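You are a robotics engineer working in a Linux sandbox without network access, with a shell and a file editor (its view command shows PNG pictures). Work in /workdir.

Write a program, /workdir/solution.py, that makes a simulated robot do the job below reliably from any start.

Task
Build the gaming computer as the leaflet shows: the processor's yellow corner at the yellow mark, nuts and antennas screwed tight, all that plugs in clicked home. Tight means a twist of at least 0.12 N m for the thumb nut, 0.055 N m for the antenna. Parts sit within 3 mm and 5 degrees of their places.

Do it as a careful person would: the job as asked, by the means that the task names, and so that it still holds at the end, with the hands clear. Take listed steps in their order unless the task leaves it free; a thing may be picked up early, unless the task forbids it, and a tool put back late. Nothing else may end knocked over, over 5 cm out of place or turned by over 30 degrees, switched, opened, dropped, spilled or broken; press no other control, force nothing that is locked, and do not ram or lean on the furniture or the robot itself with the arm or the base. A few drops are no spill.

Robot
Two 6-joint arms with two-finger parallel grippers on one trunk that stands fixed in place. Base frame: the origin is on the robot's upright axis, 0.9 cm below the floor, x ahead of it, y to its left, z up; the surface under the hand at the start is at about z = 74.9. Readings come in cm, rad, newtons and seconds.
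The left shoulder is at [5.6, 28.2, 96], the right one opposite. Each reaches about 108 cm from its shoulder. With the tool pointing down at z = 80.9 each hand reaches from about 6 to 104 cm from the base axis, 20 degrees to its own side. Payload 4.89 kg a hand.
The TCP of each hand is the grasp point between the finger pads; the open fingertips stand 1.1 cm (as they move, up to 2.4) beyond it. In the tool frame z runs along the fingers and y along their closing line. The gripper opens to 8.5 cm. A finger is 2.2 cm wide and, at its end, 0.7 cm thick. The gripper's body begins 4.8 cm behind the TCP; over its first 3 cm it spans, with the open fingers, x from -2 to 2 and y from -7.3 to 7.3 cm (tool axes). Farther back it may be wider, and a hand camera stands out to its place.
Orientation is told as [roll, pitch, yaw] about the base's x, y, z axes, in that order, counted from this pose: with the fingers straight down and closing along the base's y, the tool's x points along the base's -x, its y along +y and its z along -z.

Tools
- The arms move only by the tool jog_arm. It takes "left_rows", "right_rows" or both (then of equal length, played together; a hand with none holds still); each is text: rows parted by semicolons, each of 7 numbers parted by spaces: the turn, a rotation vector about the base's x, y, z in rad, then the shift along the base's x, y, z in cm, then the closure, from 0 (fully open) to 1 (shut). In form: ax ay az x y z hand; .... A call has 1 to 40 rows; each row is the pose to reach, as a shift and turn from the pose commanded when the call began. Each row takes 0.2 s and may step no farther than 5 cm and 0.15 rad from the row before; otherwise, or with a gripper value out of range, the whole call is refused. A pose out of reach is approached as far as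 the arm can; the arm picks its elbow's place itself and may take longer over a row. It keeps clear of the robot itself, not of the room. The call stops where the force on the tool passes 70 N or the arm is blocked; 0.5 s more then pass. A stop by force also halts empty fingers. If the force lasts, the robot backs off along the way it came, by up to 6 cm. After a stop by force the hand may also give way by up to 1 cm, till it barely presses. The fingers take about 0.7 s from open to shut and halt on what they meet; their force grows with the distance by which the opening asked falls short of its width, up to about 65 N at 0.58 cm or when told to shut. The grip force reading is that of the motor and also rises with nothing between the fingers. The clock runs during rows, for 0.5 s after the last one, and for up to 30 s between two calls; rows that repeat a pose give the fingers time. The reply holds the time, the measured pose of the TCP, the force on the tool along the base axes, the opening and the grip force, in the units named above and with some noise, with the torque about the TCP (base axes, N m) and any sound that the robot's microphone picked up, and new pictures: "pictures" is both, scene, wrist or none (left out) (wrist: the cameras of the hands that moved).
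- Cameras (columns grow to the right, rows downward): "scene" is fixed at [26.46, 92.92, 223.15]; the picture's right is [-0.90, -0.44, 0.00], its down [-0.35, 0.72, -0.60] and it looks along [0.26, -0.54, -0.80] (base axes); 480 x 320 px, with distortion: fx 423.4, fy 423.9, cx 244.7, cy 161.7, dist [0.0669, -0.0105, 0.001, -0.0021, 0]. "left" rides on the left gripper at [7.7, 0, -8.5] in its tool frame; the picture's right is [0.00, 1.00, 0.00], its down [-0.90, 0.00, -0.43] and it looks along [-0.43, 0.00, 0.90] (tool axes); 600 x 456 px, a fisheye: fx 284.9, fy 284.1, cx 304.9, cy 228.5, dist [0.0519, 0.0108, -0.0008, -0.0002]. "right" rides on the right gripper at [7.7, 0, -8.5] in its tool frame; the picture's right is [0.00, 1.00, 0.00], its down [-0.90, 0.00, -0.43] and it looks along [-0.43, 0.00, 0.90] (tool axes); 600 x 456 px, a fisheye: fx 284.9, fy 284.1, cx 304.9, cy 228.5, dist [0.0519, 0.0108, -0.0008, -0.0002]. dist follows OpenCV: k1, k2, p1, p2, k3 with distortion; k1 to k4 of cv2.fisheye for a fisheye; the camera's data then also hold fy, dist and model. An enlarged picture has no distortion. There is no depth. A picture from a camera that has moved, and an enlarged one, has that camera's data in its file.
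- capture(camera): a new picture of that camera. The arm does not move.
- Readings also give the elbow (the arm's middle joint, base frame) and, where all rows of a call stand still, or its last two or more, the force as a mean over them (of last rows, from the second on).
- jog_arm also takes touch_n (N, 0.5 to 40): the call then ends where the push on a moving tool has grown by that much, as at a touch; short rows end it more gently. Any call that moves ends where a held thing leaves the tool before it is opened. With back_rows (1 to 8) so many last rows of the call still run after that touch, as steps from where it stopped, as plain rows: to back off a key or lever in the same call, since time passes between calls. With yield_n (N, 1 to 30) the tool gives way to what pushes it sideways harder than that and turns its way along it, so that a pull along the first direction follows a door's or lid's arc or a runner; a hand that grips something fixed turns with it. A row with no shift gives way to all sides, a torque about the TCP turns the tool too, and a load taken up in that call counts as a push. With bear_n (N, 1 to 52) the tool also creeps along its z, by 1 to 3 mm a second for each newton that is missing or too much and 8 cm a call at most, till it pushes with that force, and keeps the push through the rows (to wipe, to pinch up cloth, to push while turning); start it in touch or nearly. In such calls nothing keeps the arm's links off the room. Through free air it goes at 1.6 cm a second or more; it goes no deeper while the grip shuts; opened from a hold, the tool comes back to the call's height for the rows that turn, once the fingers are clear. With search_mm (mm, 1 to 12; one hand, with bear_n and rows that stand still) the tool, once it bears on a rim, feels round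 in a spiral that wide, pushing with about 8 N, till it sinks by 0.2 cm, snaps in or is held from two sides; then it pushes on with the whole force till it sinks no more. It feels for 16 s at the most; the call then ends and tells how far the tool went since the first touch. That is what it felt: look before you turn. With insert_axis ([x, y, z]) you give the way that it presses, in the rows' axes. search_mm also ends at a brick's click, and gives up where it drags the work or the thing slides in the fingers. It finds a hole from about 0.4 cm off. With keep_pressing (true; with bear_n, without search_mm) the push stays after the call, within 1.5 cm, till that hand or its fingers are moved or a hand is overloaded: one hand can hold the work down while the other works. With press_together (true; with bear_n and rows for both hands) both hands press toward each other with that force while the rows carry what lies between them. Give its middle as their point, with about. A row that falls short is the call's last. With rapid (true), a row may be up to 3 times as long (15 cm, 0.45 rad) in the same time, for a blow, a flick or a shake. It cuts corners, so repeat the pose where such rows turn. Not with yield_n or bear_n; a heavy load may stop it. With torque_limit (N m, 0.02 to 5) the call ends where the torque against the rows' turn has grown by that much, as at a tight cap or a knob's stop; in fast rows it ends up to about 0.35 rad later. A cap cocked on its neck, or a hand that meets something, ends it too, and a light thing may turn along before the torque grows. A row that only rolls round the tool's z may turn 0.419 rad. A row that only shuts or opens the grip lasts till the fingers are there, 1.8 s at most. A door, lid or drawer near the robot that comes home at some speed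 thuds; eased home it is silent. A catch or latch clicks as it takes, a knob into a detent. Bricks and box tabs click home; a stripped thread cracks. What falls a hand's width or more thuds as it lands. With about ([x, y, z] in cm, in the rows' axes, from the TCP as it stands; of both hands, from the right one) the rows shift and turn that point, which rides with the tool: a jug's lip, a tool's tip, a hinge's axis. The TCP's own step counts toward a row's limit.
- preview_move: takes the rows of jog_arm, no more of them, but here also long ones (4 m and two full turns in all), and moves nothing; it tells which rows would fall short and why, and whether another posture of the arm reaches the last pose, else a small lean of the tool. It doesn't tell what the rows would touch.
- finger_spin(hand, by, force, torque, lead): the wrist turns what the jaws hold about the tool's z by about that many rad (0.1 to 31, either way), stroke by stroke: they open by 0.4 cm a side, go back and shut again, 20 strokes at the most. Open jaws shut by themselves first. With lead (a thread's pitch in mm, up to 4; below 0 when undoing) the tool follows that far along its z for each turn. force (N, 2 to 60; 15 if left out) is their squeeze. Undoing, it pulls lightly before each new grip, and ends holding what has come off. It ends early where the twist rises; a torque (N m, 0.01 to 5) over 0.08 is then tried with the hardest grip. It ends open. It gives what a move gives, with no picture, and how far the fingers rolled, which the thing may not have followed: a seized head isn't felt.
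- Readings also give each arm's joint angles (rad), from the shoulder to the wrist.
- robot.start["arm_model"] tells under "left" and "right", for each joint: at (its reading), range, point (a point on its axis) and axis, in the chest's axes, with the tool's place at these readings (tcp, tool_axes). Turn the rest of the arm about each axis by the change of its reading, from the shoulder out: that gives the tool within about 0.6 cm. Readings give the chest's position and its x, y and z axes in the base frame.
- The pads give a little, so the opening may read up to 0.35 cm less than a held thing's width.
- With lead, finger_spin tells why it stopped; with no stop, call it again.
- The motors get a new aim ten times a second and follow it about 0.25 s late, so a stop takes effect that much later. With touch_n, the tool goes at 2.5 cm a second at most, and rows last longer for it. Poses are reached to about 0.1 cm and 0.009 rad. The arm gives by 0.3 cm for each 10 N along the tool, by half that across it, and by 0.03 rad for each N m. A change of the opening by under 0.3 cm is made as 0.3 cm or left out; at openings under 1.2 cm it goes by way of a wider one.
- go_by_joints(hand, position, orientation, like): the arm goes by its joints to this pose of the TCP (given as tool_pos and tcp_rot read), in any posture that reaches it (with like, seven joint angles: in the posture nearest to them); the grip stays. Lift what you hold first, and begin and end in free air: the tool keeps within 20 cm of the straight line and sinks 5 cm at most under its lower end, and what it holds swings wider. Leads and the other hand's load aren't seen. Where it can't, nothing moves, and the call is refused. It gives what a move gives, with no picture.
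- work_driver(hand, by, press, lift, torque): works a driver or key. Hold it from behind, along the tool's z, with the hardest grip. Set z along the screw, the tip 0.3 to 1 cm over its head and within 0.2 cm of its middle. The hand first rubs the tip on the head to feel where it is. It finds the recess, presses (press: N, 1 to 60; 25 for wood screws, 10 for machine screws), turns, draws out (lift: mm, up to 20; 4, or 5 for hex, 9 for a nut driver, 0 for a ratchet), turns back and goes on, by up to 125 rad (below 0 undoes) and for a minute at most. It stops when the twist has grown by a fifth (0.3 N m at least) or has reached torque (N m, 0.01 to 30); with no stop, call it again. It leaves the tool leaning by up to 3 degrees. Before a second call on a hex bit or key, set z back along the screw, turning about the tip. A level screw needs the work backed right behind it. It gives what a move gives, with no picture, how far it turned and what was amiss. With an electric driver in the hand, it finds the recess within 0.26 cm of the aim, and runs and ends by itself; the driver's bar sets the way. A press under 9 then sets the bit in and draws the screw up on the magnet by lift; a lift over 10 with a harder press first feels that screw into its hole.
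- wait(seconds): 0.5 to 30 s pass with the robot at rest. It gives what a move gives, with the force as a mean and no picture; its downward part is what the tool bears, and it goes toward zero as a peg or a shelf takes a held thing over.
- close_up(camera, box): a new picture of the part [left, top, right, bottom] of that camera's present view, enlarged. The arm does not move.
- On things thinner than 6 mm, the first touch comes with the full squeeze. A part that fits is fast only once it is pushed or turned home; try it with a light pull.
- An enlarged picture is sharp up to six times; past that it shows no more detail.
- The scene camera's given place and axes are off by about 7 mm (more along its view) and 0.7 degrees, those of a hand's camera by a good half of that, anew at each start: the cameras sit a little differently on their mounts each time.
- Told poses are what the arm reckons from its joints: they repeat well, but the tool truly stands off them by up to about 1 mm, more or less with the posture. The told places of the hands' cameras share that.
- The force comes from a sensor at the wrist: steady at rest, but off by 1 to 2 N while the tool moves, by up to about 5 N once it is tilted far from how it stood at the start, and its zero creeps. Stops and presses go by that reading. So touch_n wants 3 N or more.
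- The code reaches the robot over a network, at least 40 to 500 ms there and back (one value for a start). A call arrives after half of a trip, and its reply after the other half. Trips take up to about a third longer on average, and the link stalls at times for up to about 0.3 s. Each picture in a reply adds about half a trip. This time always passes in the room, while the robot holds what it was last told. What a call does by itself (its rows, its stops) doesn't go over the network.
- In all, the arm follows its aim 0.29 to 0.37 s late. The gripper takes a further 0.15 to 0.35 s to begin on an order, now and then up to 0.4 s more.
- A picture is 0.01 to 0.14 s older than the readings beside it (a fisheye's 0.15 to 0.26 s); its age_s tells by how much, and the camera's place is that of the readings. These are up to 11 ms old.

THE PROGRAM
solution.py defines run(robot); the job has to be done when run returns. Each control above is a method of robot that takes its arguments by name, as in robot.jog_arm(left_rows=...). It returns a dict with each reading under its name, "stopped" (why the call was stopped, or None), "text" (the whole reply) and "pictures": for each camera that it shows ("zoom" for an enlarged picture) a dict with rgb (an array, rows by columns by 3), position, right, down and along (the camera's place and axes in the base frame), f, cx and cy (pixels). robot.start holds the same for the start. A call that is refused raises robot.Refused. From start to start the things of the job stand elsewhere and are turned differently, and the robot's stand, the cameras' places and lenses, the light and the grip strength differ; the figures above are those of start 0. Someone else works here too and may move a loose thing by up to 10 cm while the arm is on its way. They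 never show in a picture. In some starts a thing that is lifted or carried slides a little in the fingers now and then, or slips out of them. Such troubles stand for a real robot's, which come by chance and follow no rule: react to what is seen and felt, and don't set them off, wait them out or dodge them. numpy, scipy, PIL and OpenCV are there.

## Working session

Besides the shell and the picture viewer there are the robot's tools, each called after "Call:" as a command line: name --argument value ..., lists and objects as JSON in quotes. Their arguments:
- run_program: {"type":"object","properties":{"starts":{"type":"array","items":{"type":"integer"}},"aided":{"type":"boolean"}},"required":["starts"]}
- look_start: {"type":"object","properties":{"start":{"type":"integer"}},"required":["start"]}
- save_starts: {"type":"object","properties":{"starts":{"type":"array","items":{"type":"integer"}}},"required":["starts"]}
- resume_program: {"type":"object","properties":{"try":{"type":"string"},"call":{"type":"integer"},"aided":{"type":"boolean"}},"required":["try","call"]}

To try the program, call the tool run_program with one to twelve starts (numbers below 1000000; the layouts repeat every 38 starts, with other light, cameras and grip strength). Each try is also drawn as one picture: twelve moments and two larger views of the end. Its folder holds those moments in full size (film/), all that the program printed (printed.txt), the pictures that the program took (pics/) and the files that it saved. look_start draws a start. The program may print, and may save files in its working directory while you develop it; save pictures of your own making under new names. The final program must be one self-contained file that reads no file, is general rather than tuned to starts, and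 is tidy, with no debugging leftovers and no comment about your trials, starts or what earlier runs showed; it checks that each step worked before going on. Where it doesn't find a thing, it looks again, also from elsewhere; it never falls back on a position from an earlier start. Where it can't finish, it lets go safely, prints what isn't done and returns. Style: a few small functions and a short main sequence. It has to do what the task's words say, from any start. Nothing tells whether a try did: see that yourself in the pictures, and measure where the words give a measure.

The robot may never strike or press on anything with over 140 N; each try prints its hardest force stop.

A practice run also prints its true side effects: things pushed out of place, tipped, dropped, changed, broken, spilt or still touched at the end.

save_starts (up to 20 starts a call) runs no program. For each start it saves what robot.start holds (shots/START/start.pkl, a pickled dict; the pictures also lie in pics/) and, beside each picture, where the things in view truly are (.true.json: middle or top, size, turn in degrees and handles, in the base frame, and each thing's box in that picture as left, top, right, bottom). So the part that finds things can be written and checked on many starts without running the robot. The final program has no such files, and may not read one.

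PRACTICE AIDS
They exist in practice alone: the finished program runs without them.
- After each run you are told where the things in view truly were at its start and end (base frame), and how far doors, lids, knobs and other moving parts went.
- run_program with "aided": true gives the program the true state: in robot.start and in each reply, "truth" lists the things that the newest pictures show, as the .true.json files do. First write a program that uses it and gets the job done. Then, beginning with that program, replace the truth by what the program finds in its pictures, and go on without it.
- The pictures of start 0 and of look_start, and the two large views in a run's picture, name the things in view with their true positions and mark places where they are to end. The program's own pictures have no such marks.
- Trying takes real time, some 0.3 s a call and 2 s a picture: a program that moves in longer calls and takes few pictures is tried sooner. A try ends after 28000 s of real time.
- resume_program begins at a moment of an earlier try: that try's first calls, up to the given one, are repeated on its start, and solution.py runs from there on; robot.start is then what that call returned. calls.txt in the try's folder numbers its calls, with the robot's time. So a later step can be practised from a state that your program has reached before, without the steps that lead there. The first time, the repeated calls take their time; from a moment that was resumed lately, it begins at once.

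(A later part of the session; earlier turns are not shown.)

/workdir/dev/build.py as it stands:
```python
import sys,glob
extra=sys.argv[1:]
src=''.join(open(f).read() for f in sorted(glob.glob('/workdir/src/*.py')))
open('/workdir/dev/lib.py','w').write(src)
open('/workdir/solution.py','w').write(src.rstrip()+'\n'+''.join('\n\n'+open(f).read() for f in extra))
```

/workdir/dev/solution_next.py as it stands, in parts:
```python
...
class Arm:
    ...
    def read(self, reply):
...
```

Call:
run_program --starts '[1522,1564,1605,1647,1689,1730,1771,1813,1854,1894,1934,1975]' --aided true

```text
start 1522: the program ran to its end; ended at 208 s after 71 calls; force stops 0; side effects: none; picture: runs/048_start1522/film.png
truly, at the start (base frame, cm): computer frame middle [78.0, -15.2, 75.8], turned 63.0 degrees; processor middle [74.3, 23.6, 75.0], turned -96.0 degrees; cooler middle [77.1, 12.6, 75.7], turned -96.0 degrees; thumb nut middle [79.8, 24.9, 76.1], turned -96.0 degrees; cooler fan middle [88.9, 14.3, 74.8], turned -96.0 degrees; antenna middle [91.8, 23.5, 78.1], turned -96.0 degrees; thumb nut middle [79.4, 20.7, 76.1], turned -96.0 degrees; cooler fan middle [88.2, 8.1, 74.8], turned -96.0 degrees; antenna middle [91.3, 19.4, 78.1], turned -96.0 degrees; small heat sink middle [85.6, 22.2, 74.8], turned -96.0 degrees; memory stick middle [75.5, -39.3, 75.9], turned -98.0 degrees; memory stick middle [75.0, -42.9, 75.9], turned -98.0 degrees; power module middle [68.1, -52.9, 75.7], turned -98.0 degrees; sound card middle [71.5, -53.4, 76.4], turned -98.0 degrees; graphics card middle [87.1, -47.6, 77.3], turned -98.0 degrees; purple drive middle [75.2, -53.4, 78.7], turned -98.0 degrees
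truly, at the end (base frame, cm): computer frame middle [78.0, -15.2, 75.8], turned 63.0 degrees; processor middle [71.8, -20.2, 76.1], turned 63.0 degrees; cooler middle [77.1, 12.6, 75.7], turned -97.0 degrees; thumb nut middle [79.8, 24.9, 76.1], turned -96.0 degrees; cooler fan middle [88.9, 14.3, 74.8], turned -96.0 degrees; antenna middle [91.8, 23.5, 78.1], turned -96.0 degrees; thumb nut middle [79.4, 20.7, 76.1], turned -96.0 degrees; cooler fan middle [88.2, 8.1, 74.8], turned -96.0 degrees; antenna middle [91.3, 19.4, 78.1], turned -96.0 degrees; small heat sink middle [85.6, 22.2, 74.8], turned -96.0 degrees; memory stick middle [75.5, -39.3, 75.9], turned -98.0 degrees; memory stick middle [75.0, -42.9, 75.9], turned -98.0 degrees; power module middle [68.1, -52.9, 75.7], turned -98.0 degrees; sound card middle [71.5, -53.4, 76.4], turned -98.0 degrees; graphics card middle [87.1, -47.6, 77.3], turned -98.0 degrees; purple drive middle [75.2, -53.4, 78.7], turned -98.0 degrees
Trying the processor again: it slipped out of the fingers
The computer is built.

start 1564: the program ran to its end; ended at 196 s after 71 calls; force stops 0; side effects: none; picture: runs/048_start1564/film.png
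truly, at the start (base frame, cm): computer frame middle [87.7, 15.9, 75.6], turned -155.0 degrees; processor middle [72.6, 50.5, 74.8], turned -80.0 degrees; cooler middle [78.3, 40.5, 75.5], turned -80.0 degrees; thumb nut middle [77.6, 53.2, 75.9], turned -80.0 degrees; cooler fan middle [89.4, 45.5, 74.5], turned -80.0 degrees; antenna middle [89.7, 55.3, 77.9], turned -80.0 degrees; thumb nut middle [78.3, 49.1, 75.9], turned -80.0 degrees; cooler fan middle [90.5, 39.2, 74.5], turned -80.0 degrees; antenna middle [90.4, 51.1, 77.9], turned -80.0 degrees; small heat sink middle [84.0, 52.2, 74.5], turned -80.0 degrees; memory stick middle [88.4, -10.3, 75.7], turned -74.0 degrees; memory stick middle [89.4, -13.9, 75.7], turned -74.0 degrees; power module middle [86.9, -26.0, 75.5], turned -74.0 degrees; sound card middle [90.4, -25.1, 76.2], turned -74.0 degrees; graphics card middle [106.5, -7.9, 75.2], turned -75.0 degrees; purple drive middle [93.9, -23.6, 78.5], turned -74.0 degrees
truly, at the end (base frame, cm): computer frame middle [87.7, 15.9, 75.6], turned -155.0 degrees; processor middle [95.7, 16.0, 75.9], turned -154.0 degrees; cooler middle [78.3, 40.5, 75.5], turned -80.0 degrees; thumb nut middle [77.6, 53.2, 75.9], turned -80.0 degrees; cooler fan middle [89.4, 45.5, 74.5], turned -80.0 degrees; antenna middle [89.7, 55.3, 77.9], turned -80.0 degrees; thumb nut middle [78.3, 49.1, 75.9], turned -80.0 degrees; cooler fan middle [90.5, 39.2, 74.5], turned -80.0 degrees; antenna middle [90.4, 51.1, 77.9], turned -80.0 degrees; small heat sink middle [84.0, 52.2, 74.5], turned -80.0 degrees; memory stick middle [88.4, -10.3, 75.7], turned -74.0 degrees; memory stick middle [89.4, -13.9, 75.7], turned -74.0 degrees; power module middle [86.9, -26.0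, 75.5], turned -74.0 degrees; sound card middle [90.4, -25.1, 76.2], turned -74.0 degrees; graphics card middle [106.5, -7.9, 75.2], turned -75.0 degrees; purple drive middle [93.9, -23.6, 78.5], turned -74.0 degrees
Trying the processor again: it slipped out of the fingers
The computer is built.

start 1605: the program ran to its end; ended at 247 s after 86 calls; force stops 0; side effects: none; picture: runs/048_start1605/film.png
truly, at the start (base frame, cm): computer frame middle [82.9, -2.3, 76.1], turned -3.0 degrees; processor middle [73.2, 38.5, 75.3], turned -92.0 degrees; cooler middle [77.1, 27.1, 76.0], turned -92.0 degrees; thumb nut middle [78.9, 40.3, 76.4], turned -92.0 degrees; cooler fan middle [89.3, 30.0, 75.0], turned -92.0 degrees; antenna middle [91.6, 39.9, 78.5], turned -92.0 degrees; thumb nut middle [78.8, 35.9, 76.4], turned -92.0 degrees; cooler fan middle [89.1, 23.4, 75.0], turned -92.0 degrees; antenna middle [91.4, 35.5, 78.5], turned -92.0 degrees; small heat sink middle [85.2, 37.9, 75.0], turned -92.0 degrees; memory stick middle [79.0, -19.3, 76.2], turned -88.0 degrees; memory stick middle [79.1, -23.2, 76.2], turned -88.0 degrees; power module middle [73.6, -34.7, 76.0], turned -88.0 degrees; sound card middle [77.3, -34.6, 76.8], turned -88.0 degrees; graphics card middle [97.8, -29.7, 77.4], turned -109.0 degrees; purple drive middle [81.2, -34.0, 79.1], turned -88.0 degrees
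truly, at the end (base frame, cm): computer frame middle [82.9, -2.3, 76.1], turned -3.0 degrees; processor middle [75.5, 1.6, 76.4], turned -3.0 degrees; cooler middle [77.1, 27.1, 76.0], turned -92.0 degrees; thumb nut middle [78.9, 40.3, 76.4], turned -92.0 degrees; cooler fan middle [89.3, 30.0, 75.0], turned -92.0 degrees; antenna middle [91.6, 39.9, 78.5], turned -92.0 degrees; thumb nut middle [78.8, 35.9, 76.4], turned -92.0 degrees; cooler fan middle [89.1, 23.4, 75.0], turned -92.0 degrees; antenna middle [91.4, 35.5, 78.5], turned -92.0 degrees; small heat sink middle [85.2, 37.9, 75.0], turned -92.0 degrees; memory stick middle [79.0, -19.3, 76.2], turned -88.0 degrees; memory stick middle [79.1, -23.2, 76.2], turned -88.0 degrees; power module middle [73.6, -34.7, 76.0], turned -88.0 degrees; sound card middle [77.3, -34.6, 76.8], turned -88.0 degrees; graphics card middle [97.8, -29.7, 77.4], turned -109.0 degrees; purple drive middle [81.2, -34.0, 79.1], turned -88.0 degrees
Trying the processor again: it slipped out of the fingers
The computer is built.

start 1647: the program ran to its end; ended at 196 s after 70 calls; force stops 0; side effects: none; picture: runs/048_start1647/film.png
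truly, at the start (base frame, cm): computer frame middle [83.2, -11.9, 76.9], turned -82.0 degrees; processor middle [73.3, 30.7, 76.0], turned -97.0 degrees; cooler middle [76.1, 18.8, 76.7], turned -97.0 degrees; thumb nut middle [79.2, 32.0, 77.2], turned -97.0 degrees; cooler fan middle [88.8, 20.6, 75.7], turned -97.0 degrees; antenna middle [92.0, 30.4, 79.3], turned -97.0 degrees; thumb nut middle [78.7, 27.5, 77.2], turned -97.0 degrees; cooler fan middle [88.0, 13.9, 75.7], turned -97.0 degrees; antenna middle [91.5, 25.9, 79.3], turned -97.0 degrees; small heat sink middle [85.4, 29.0, 75.7], turned -97.0 degrees; memory stick middle [74.6, -34.9, 77.0], turned -89.0 degrees; memory stick middle [74.6, -38.9, 77.0], turned -89.0 degrees; power module middle [68.8, -50.6, 76.7], turned -89.0 degrees; sound card middle [72.6, -50.5, 77.5], turned -89.0 degrees; graphics card middle [100.5, -45.3, 75.8], turned -98.0 degrees; purple drive middle [76.5, -50.0, 79.9], turned -89.0 degrees
truly, at the end (base frame, cm): computer frame middle [83.2, -12.0, 76.9], turned -82.0 degrees; processor middle [85.7, -3.8, 77.1], turned -82.0 degrees; cooler middle [76.1, 18.8, 76.7], turned -97.0 degrees; thumb nut middle [79.2, 32.0, 77.2], turned -97.0 degrees; cooler fan middle [88.8, 20.6, 75.7], turned -97.0 degrees; antenna middle [92.0, 30.4, 79.3], turned -97.0 degrees; thumb nut middle [78.7, 27.5, 77.2], turned -97.0 degrees; cooler fan middle [88.0, 13.9, 75.7], turned -97.0 degrees; antenna middle [91.5, 25.9, 79.3], turned -97.0 degrees; small heat sink middle [85.4, 29.0, 75.7], turned -97.0 degrees; memory stick middle [74.6, -34.9, 77.0], turned -89.0 degrees; memory stick middle [74.6, -38.9, 77.0], turned -89.0 degrees; power module middle [68.8, -50.6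, 76.7], turned -89.0 degrees; sound card middle [72.6, -50.5, 77.5], turned -89.0 degrees; graphics card middle [100.5, -45.3, 75.8], turned -98.0 degrees; purple drive middle [76.5, -50.0, 79.9], turned -89.0 degrees
Trying the processor again: it slipped out of the fingers
The computer is built.

start 1689: the program ran to its end; ended at 545 s after 172 calls; force stops 0; side effects: none; picture: runs/048_start1689/film.png
truly, at the start (base frame, cm): computer frame middle [81.6, 6.9, 75.4], turned -158.0 degrees; processor middle [64.3, 39.9, 74.6], turned -77.0 degrees; cooler middle [70.7, 30.3, 75.3], turned -77.0 degrees; thumb nut middle [69.2, 42.9, 75.7], turned -77.0 degrees; cooler fan middle [81.4, 35.9, 74.3], turned -77.0 degrees; antenna middle [81.1, 45.7, 77.7], turned -77.0 degrees; thumb nut middle [70.2, 38.8, 75.7], turned -77.0 degrees; cooler fan middle [82.9, 29.7, 74.3], turned -77.0 degrees; antenna middle [82.0, 41.5, 77.7], turned -77.0 degrees; small heat sink middle [75.6, 42.3, 74.3], turned -77.0 degrees; memory stick middle [83.5, -21.2, 75.5], turned -73.0 degrees; memory stick middle [84.7, -24.8, 75.5], turned -73.0 degrees; power module middle [82.6, -37.0, 75.3], turned -73.0 degrees; sound card middle [86.0, -35.9, 76.0], turned -73.0 degrees; graphics card middle [108.5, -27.9, 74.4], turned 84.0 degrees; purple drive middle [89.4, -34.4, 78.3], turned -73.0 degrees
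truly, at the end (base frame, cm): computer frame middle [81.7, 6.9, 75.4], turned -158.0 degrees; processor middle [89.7, 6.5, 75.7], turned -157.0 degrees; cooler middle [70.7, 30.3, 75.3], turned -77.0 degrees; thumb nut middle [69.2, 42.9, 75.7], turned -77.0 degrees; cooler fan middle [81.4, 35.9, 74.3], turned -77.0 degrees; antenna middle [81.1, 45.7, 77.7], turned -77.0 degrees; thumb nut middle [70.2, 38.8, 75.7], turned -77.0 degrees; cooler fan middle [82.9, 29.7, 74.3], turned -77.0 degrees; antenna middle [82.1, 41.5, 77.7], turned -77.0 degrees; small heat sink middle [75.6, 42.3, 74.3], turned -77.0 degrees; memory stick middle [83.5, -21.2, 75.5], turned -73.0 degrees; memory stick middle [84.7, -24.8, 75.5], turned -73.0 degrees; power module middle [82.6, -37.0, 75.3], turned -73.0 degrees; sound card middle [86.0, -35.9, 76.0], turned -73.0 degrees; graphics card middle [108.5, -27.9, 74.4], turned 84.0 degrees; purple drive middle [89.4, -34.4, 78.3], turned -73.0 degrees
Trying the processor again: the jaws did not get it
Trying the processor again: the jaws did not get it
Trying the processor again: the jaws did not get it
Trying the processor again: it slipped out of the fingers
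Trying the processor again: the jaws did not get it
Trying the processor again: it slipped out of the fingers
The computer is built.

start 1730: the program ran to its end; ended at 179 s after 69 calls; force stops 0; side effects: none; picture: runs/048_start1730/film.png
truly, at the start (base frame, cm): computer frame middle [77.6, -4.2, 77.0], turned 17.0 degrees; processor middle [66.1, 39.8, 76.1], turned -87.0 degrees; cooler middle [70.8, 29.3, 76.8], turned -87.0 degrees; thumb nut middle [71.4, 42.1, 77.2], turned -87.0 degrees; cooler fan middle [82.4, 33.1, 75.8], turned -87.0 degrees; antenna middle [83.7, 42.8, 79.2], turned -87.0 degrees; thumb nut middle [71.7, 37.8, 77.2], turned -87.0 degrees; cooler fan middle [82.8, 26.7, 75.8], turned -87.0 degrees; antenna middle [83.9, 38.6, 79.2], turned -87.0 degrees; small heat sink middle [77.7, 40.4, 75.8], turned -87.0 degrees; memory stick middle [74.5, -23.5, 77.0], turned -97.0 degrees; memory stick middle [74.1, -27.2, 77.0], turned -97.0 degrees; power module middle [67.1, -37.5, 76.8], turned -97.0 degrees; sound card middle [70.7, -37.9, 77.5], turned -97.0 degrees; graphics card middle [91.2, -33.5, 78.2], turned -112.0 degrees; purple drive middle [74.5, -37.9, 79.9], turned -97.0 degrees
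truly, at the end (base frame, cm): computer frame middle [77.6, -4.2, 77.0], turned 17.0 degrees; processor middle [69.5, -3.1, 77.2], turned 17.0 degrees; cooler middle [70.8, 29.3, 76.8], turned -87.0 degrees; thumb nut middle [71.4, 42.1, 77.2], turned -87.0 degrees; cooler fan middle [82.4, 33.1, 75.8], turned -87.0 degrees; antenna middle [83.7, 42.8, 79.2], turned -87.0 degrees; thumb nut middle [71.7, 37.8, 77.2], turned -87.0 degrees; cooler fan middle [82.8, 26.7, 75.8], turned -87.0 degrees; antenna middle [83.9, 38.6, 79.2], turned -87.0 degrees; small heat sink middle [77.7, 40.4, 75.8], turned -87.0 degrees; memory stick middle [74.5, -23.5, 77.0], turned -97.0 degrees; memory stick middle [74.1, -27.2, 77.0], turned -97.0 degrees; power module middle [67.1, -37.5, 76.8], turned -97.0 degrees; sound card middle [70.7, -37.9, 77.5], turned -97.0 degrees; graphics card middle [91.2, -33.5, 78.2], turned -112.0 degrees; purple drive middle [74.5, -37.9, 79.9], turned -97.0 degrees
Trying the processor again: it slipped out of the fingers
The computer is built.

start 1771: the program ran to its end; ended at 188 s after 70 calls; force stops 0; side effects: none; picture: runs/048_start1771/film.png
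truly, at the start (base frame, cm): computer frame middle [78.5, 2.5, 77.2], turned 90.0 degrees; processor middle [67.1, 41.9, 76.3], turned -87.0 degrees; cooler middle [71.7, 31.0, 77.0], turned -87.0 degrees; thumb nut middle [72.6, 44.1, 77.5], turned -87.0 degrees; cooler fan middle [83.6, 34.7, 76.1], turned -87.0 degrees; antenna middle [85.1, 44.6, 79.5], turned -87.0 degrees; thumb nut middle [72.8, 39.8, 77.5], turned -87.0 degrees; cooler fan middle [83.9, 28.2, 76.1], turned -87.0 degrees; antenna middle [85.3, 40.3, 79.5], turned -87.0 degrees; small heat sink middle [79.0, 42.2, 76.1], turned -87.0 degrees; memory stick middle [82.2, -20.1, 77.3], turned -79.0 degrees; memory stick middle [82.9, -23.9, 77.3], turned -79.0 degrees; power module middle [79.4, -36.1, 77.0], turned -79.0 degrees; sound card middle [83.0, -35.4, 77.8], turned -79.0 degrees; graphics card middle [103.0, -17.9, 76.1], turned 113.0 degrees; purple drive middle [86.7, -34.1, 80.2], turned -79.0 degrees
truly, at the end (base frame, cm): computer frame middle [78.5, 2.5, 77.2], turned 90.0 degrees; processor middle [75.1, -4.9, 77.5], turned 90.0 degrees; cooler middle [71.7, 31.0, 77.0], turned -87.0 degrees; thumb nut middle [72.6, 44.1, 77.5], turned -87.0 degrees; cooler fan middle [83.6, 34.7, 76.1], turned -87.0 degrees; antenna middle [85.1, 44.6, 79.5], turned -87.0 degrees; thumb nut middle [72.8, 39.8, 77.5], turned -87.0 degrees; cooler fan middle [83.9, 28.2, 76.1], turned -87.0 degrees; antenna middle [85.3, 40.3, 79.5], turned -87.0 degrees; small heat sink middle [79.0, 42.2, 76.1], turned -87.0 degrees; memory stick middle [82.2, -20.1, 77.3], turned -79.0 degrees; memory stick middle [82.9, -23.9, 77.3], turned -79.0 degrees; power module middle [79.4, -36.1, 77.0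], turned -79.0 degrees; sound card middle [83.0, -35.4, 77.8], turned -79.0 degrees; graphics card middle [103.0, -17.9, 76.1], turned 113.0 degrees; purple drive middle [86.7, -34.1, 80.2], turned -79.0 degrees
Trying the processor again: it slipped out of the fingers
The computer is built.

start 1813: the program ran to its end; ended at 379 s after 118 calls; force stops 0; side effects: none; picture: runs/048_start1813/film.png
truly, at the start (base frame, cm): computer frame middle [83.5, 2.1, 76.5], turned -80.0 degrees; processor middle [63.6, 39.4, 75.6], turned -80.0 degrees; cooler middle [70.1, 28.4, 76.4], turned -80.0 degrees; thumb nut middle [69.1, 42.5, 76.8], turned -80.0 degrees; cooler fan middle [82.3, 34.1, 75.3], turned -80.0 degrees; antenna middle [82.5, 44.9, 79.1], turned -80.0 degrees; thumb nut middle [70.0, 37.9, 76.8], turned -80.0 degrees; cooler fan middle [83.5, 27.1, 75.3], turned -80.0 degrees; antenna middle [83.3, 40.3, 79.1], turned -80.0 degrees; small heat sink middle [76.2, 41.5, 75.3], turned -80.0 degrees; memory stick middle [78.9, -21.3, 76.6], turned -81.0 degrees; memory stick middle [79.6, -25.4, 76.6], turned -81.0 degrees; power module middle [75.3, -38.4, 76.4], turned -81.0 degrees; sound card middle [79.2, -37.8, 77.2], turned -81.0 degrees; graphics card middle [104.9, -25.3, 75.3], turned 109.0 degrees; purple drive middle [83.2, -36.6, 79.7], turned -81.0 degrees
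truly, at the end (base frame, cm): computer frame middle [83.5, 2.1, 76.5], turned -80.0 degrees; processor middle [85.8, 10.8, 76.8], turned -81.0 degrees; cooler middle [70.1, 28.4, 76.4], turned -80.0 degrees; thumb nut middle [69.1, 42.5, 76.8], turned -80.0 degrees; cooler fan middle [82.3, 34.1, 75.3], turned -80.0 degrees; antenna middle [82.5, 44.9, 79.1], turned -80.0 degrees; thumb nut middle [70.0, 37.9, 76.8], turned -80.0 degrees; cooler fan middle [83.5, 27.1, 75.3], turned -80.0 degrees; antenna middle [83.3, 40.3, 79.1], turned -80.0 degrees; small heat sink middle [76.2, 41.5, 75.3], turned -80.0 degrees; memory stick middle [78.9, -21.3, 76.6], turned -81.0 degrees; memory stick middle [79.6, -25.4, 76.6], turned -81.0 degrees; power module middle [75.3, -38.4, 76.4], turned -81.0 degrees; sound card middle [79.2, -37.8, 77.2], turned -81.0 degrees; graphics card middle [104.9, -25.3, 75.3], turned 109.0 degrees; purple drive middle [83.2, -36.6, 79.7], turned -81.0 degrees
Trying the processor again: it slipped out of the fingers
Trying the processor again: it lies another way round
The computer is built.

start 1854: the program ran to its end; ended at 387 s after 133 calls; force stops 0; side effects: none; picture: runs/048_start1854/film.png
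truly, at the start (base frame, cm): computer frame middle [83.0, 5.1, 76.7], turned 176.0 degrees; processor middle [83.3, 42.9, 75.9], turned -106.0 degrees; cooler middle [84.2, 31.3, 76.6], turned -106.0 degrees; thumb nut middle [89.1, 43.2, 77.0], turned -106.0 degrees; cooler fan middle [96.5, 31.0, 75.6], turned -106.0 degrees; antenna middle [101.0, 39.8, 79.0], turned -106.0 degrees; thumb nut middle [87.9, 39.1, 77.0], turned -106.0 degrees; cooler fan middle [94.7, 24.8, 75.6], turned -106.0 degrees; antenna middle [99.8, 35.7, 79.0], turned -106.0 degrees; small heat sink middle [94.5, 39.5, 75.6], turned -106.0 degrees; memory stick middle [73.9, -19.1, 76.8], turned -103.0 degrees; memory stick middle [73.0, -22.8, 76.8], turned -103.0 degrees; power module middle [64.9, -32.4, 76.6], turned -103.0 degrees; sound card middle [68.4, -33.2, 77.3], turned -103.0 degrees; graphics card middle [91.6, -38.0, 75.6], turned 84.0 degrees; purple drive middle [72.2, -33.6, 79.6], turned -103.0 degrees
truly, at the end (base frame, cm): computer frame middle [83.0, 5.1, 76.7], turned 176.0 degrees; processor middle [90.1, 1.1, 76.9], turned 176.0 degrees; cooler middle [84.2, 31.3, 76.6], turned -106.0 degrees; thumb nut middle [89.1, 43.2, 77.0], turned -106.0 degrees; cooler fan middle [96.5, 31.0, 75.6], turned -106.0 degrees; antenna middle [101.0, 39.8, 79.0], turned -106.0 degrees; thumb nut middle [87.9, 39.1, 77.0], turned -106.0 degrees; cooler fan middle [94.7, 24.8, 75.6], turned -106.0 degrees; antenna middle [99.8, 35.7, 79.0], turned -106.0 degrees; small heat sink middle [94.5, 39.5, 75.6], turned -106.0 degrees; memory stick middle [73.9, -19.1, 76.8], turned -103.0 degrees; memory stick middle [73.0, -22.8, 76.8], turned -103.0 degrees; power module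 middle [64.9, -32.4, 76.6], turned -103.0 degrees; sound card middle [68.4, -33.2, 77.3], turned -103.0 degrees; graphics card middle [91.6, -38.0, 75.6], turned 84.0 degrees; purple drive middle [72.2, -33.6, 79.6], turned -103.0 degrees
Trying the processor again: it slipped out of the fingers
The computer is built.

start 1894: the program ran to its end; ended at 254 s after 99 calls; force stops 0; side effects: none; picture: runs/048_start1894/film.png
truly, at the start (base frame, cm): computer frame middle [84.9, 1.2, 76.3], turned -98.0 degrees; processor middle [81.4, 42.3, 75.4], turned -97.0 degrees; cooler middle [84.2, 30.3, 76.1], turned -97.0 degrees; thumb nut middle [87.4, 43.5, 76.6], turned -97.0 degrees; cooler fan middle [97.1, 31.9, 75.1], turned -97.0 degrees; antenna middle [100.4, 41.8, 78.7], turned -97.0 degrees; thumb nut middle [86.8, 39.0, 76.6], turned -97.0 degrees; cooler fan middle [96.2, 25.2, 75.1], turned -97.0 degrees; antenna middle [99.8, 37.3, 78.7], turned -97.0 degrees; small heat sink middle [93.6, 40.5, 75.1], turned -97.0 degrees; memory stick middle [80.8, -21.9, 76.4], turned -94.0 degrees; memory stick middle [80.6, -25.9, 76.4], turned -94.0 degrees; power module middle [73.8, -37.2, 76.1], turned -94.0 degrees; sound card middle [77.6, -37.4, 76.9], turned -94.0 degrees; graphics card middle [102.6, -35.1, 75.2], turned -109.0 degrees; purple drive middle [81.6, -37.2, 79.4], turned -94.0 degrees
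truly, at the end (base frame, cm): computer frame middle [84.9, 1.2, 76.3], turned -98.0 degrees; processor middle [89.6, 8.4, 76.5], turned -98.0 degrees; cooler middle [84.2, 30.4, 76.1], turned -97.0 degrees; thumb nut middle [87.4, 43.5, 76.6], turned -97.0 degrees; cooler fan middle [97.1, 31.9, 75.1], turned -97.0 degrees; antenna middle [100.4, 41.8, 78.7], turned -97.0 degrees; thumb nut middle [86.8, 39.0, 76.6], turned -89.0 degrees; cooler fan middle [96.2, 25.2, 75.1], turned -97.0 degrees; antenna middle [99.8, 37.3, 78.7], turned -97.0 degrees; small heat sink middle [93.6, 40.5, 75.1], turned -97.0 degrees; memory stick middle [80.8, -21.9, 76.4], turned -94.0 degrees; memory stick middle [80.6, -25.9, 76.4], turned -94.0 degrees; power module middle [73.8, -37.2, 76.1], turned -94.0 degrees; sound card middle [77.6, -37.4, 76.9], turned -94.0 degrees; graphics card middle [102.6, -35.1, 75.2], turned -109.0 degrees; purple drive middle [81.6, -37.2, 79.4], turned -94.0 degrees
Trying the processor again: it slipped out of the fingers
Trying the processor again: it has slid in the fingers
The computer is built.

start 1934: the program ran to its end; ended at 190 s after 70 calls; force stops 0; side effects: none; picture: runs/048_start1934/film.png
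truly, at the start (base frame, cm): computer frame middle [79.9, 7.4, 76.8], turned 15.0 degrees; processor middle [68.7, 41.3, 76.0], turned -83.0 degrees; cooler middle [74.1, 30.9, 76.7], turned -83.0 degrees; thumb nut middle [74.0, 43.9, 77.1], turned -83.0 degrees; cooler fan middle [85.6, 35.5, 75.7], turned -83.0 degrees; antenna middle [86.2, 45.4, 79.1], turned -83.0 degrees; thumb nut middle [74.5, 39.6, 77.1], turned -83.0 degrees; cooler fan middle [86.4, 29.1, 75.7], turned -83.0 degrees; antenna middle [86.8, 41.1, 79.1], turned -83.0 degrees; small heat sink middle [80.4, 42.5, 75.7], turned -83.0 degrees; memory stick middle [77.5, -20.4, 76.9], turned -81.0 degrees; memory stick middle [78.1, -24.1, 76.9], turned -81.0 degrees; power module middle [74.3, -36.0, 76.7], turned -81.0 degrees; sound card middle [77.8, -35.5, 77.4], turned -81.0 degrees; graphics card middle [97.8, -17.0, 75.8], turned -70.0 degrees; purple drive middle [81.5, -34.4, 79.8], turned -81.0 degrees
truly, at the end (base frame, cm): computer frame middle [79.9, 7.4, 76.8], turned 15.0 degrees; processor middle [71.8, 8.8, 77.1], turned 14.0 degrees; cooler middle [74.1, 30.9, 76.7], turned -83.0 degrees; thumb nut middle [74.0, 43.9, 77.1], turned -83.0 degrees; cooler fan middle [85.6, 35.5, 75.7], turned -83.0 degrees; antenna middle [86.2, 45.4, 79.1], turned -83.0 degrees; thumb nut middle [74.5, 39.6, 77.1], turned -83.0 degrees; cooler fan middle [86.4, 29.1, 75.7], turned -83.0 degrees; antenna middle [86.8, 41.1, 79.1], turned -83.0 degrees; small heat sink middle [80.4, 42.5, 75.7], turned -83.0 degrees; memory stick middle [77.5, -20.4, 76.9], turned -81.0 degrees; memory stick middle [78.1, -24.1, 76.9], turned -81.0 degrees; power module middle [74.3, -36.0, 76.7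], turned -81.0 degrees; sound card middle [77.8, -35.5, 77.4], turned -81.0 degrees; graphics card middle [97.8, -17.0, 75.8], turned -70.0 degrees; purple drive middle [81.5, -34.4, 79.8], turned -81.0 degrees
Trying the processor again: it slipped out of the fingers
The computer is built.

start 1975: the program ran to its end; ended at 512 s after 159 calls; force stops 0; side effects: none; picture: runs/048_start1975/film.png
truly, at the start (base frame, cm): computer frame middle [83.2, 8.8, 75.8], turned 125.0 degrees; processor middle [75.0, 47.1, 74.9], turned -91.0 degrees; cooler middle [79.0, 36.1, 75.6], turned -91.0 degrees; thumb nut middle [80.5, 48.9, 76.0], turned -91.0 degrees; cooler fan middle [90.9, 39.1, 74.7], turned -91.0 degrees; antenna middle [92.8, 48.8, 78.1], turned -91.0 degrees; thumb nut middle [80.5, 44.6, 76.0], turned -91.0 degrees; cooler fan middle [90.8, 32.7, 74.7], turned -91.0 degrees; antenna middle [92.8, 44.5, 78.1], turned -91.0 degrees; small heat sink middle [86.7, 46.7, 74.7], turned -91.0 degrees; memory stick middle [78.3, -14.8, 75.8], turned -89.0 degrees; memory stick middle [78.4, -18.6, 75.8], turned -89.0 degrees; power module middle [72.9, -29.8, 75.6], turned -89.0 degrees; sound card middle [76.5, -29.7, 76.4], turned -89.0 degrees; graphics card middle [100.3, -30.3, 74.7], turned -88.0 degrees; purple drive middle [80.3, -29.2, 78.7], turned -89.0 degrees
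truly, at the end (base frame, cm): computer frame middle [83.2, 8.8, 75.8], turned 125.0 degrees; processor middle [84.6, 0.8, 76.0], turned 125.0 degrees; cooler middle [79.0, 36.1, 75.6], turned -91.0 degrees; thumb nut middle [80.5, 48.9, 76.0], turned -91.0 degrees; cooler fan middle [90.9, 39.1, 74.7], turned -91.0 degrees; antenna middle [92.8, 48.8, 78.1], turned -91.0 degrees; thumb nut middle [80.5, 44.6, 76.0], turned -91.0 degrees; cooler fan middle [90.8, 32.7, 74.7], turned -91.0 degrees; antenna middle [92.8, 44.5, 78.1], turned -91.0 degrees; small heat sink middle [86.7, 46.7, 74.7], turned -91.0 degrees; memory stick middle [78.3, -14.8, 75.8], turned -89.0 degrees; memory stick middle [78.4, -18.6, 75.8], turned -89.0 degrees; power module middle [72.9, -29.8, 75.6], turned -89.0 degrees; sound card middle [76.5, -29.7, 76.4], turned -89.0 degrees; graphics card middle [100.3, -30.3, 74.7], turned -88.0 degrees; purple drive middle [80.3, -29.2, 78.7], turned -89.0 degrees
Trying the processor again: it slipped out of the fingers
Trying the processor again: it lies another way round
Trying the processor again: the jaws did not get it
Trying the processor again: the jaws did not get it
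Trying the processor again: the jaws did not get it
Trying the processor again: the jaws did not get it
The computer is built.
```

```bash
cd /workdir && python dev/build.py
```

```text
(no output)
```

```bash
cd /workdir && python dev/build.py && cmp solution.py dev/solution_next.py; wc solution.py && python -c "import ast;ast.parse(open('solution.py').read())" && python dev/unused.py; grep -n -E "open\(|truth|pickle|np\.load|imwrite|\.save\(" solution.py | head; ls runs | tail -15
```

```text
  2141  13780 107232 solution.py
unused def __getitem__
unused def __len__
[(28, 'adjust'), (27, 'likeness'), (26, 'fit'), (24, 'screw_tight'), (23, 'prism'), (22, 'press_home'), (22, 'advance'), (21, 'settle')] 203
045_start1080
046_start1080
047_start1080
048_start1522
048_start1564
048_start1605
048_start1647
048_start1689
048_start1730
048_start1771
048_start1813
048_start1854
048_start1894
048_start1934
048_start1975
```

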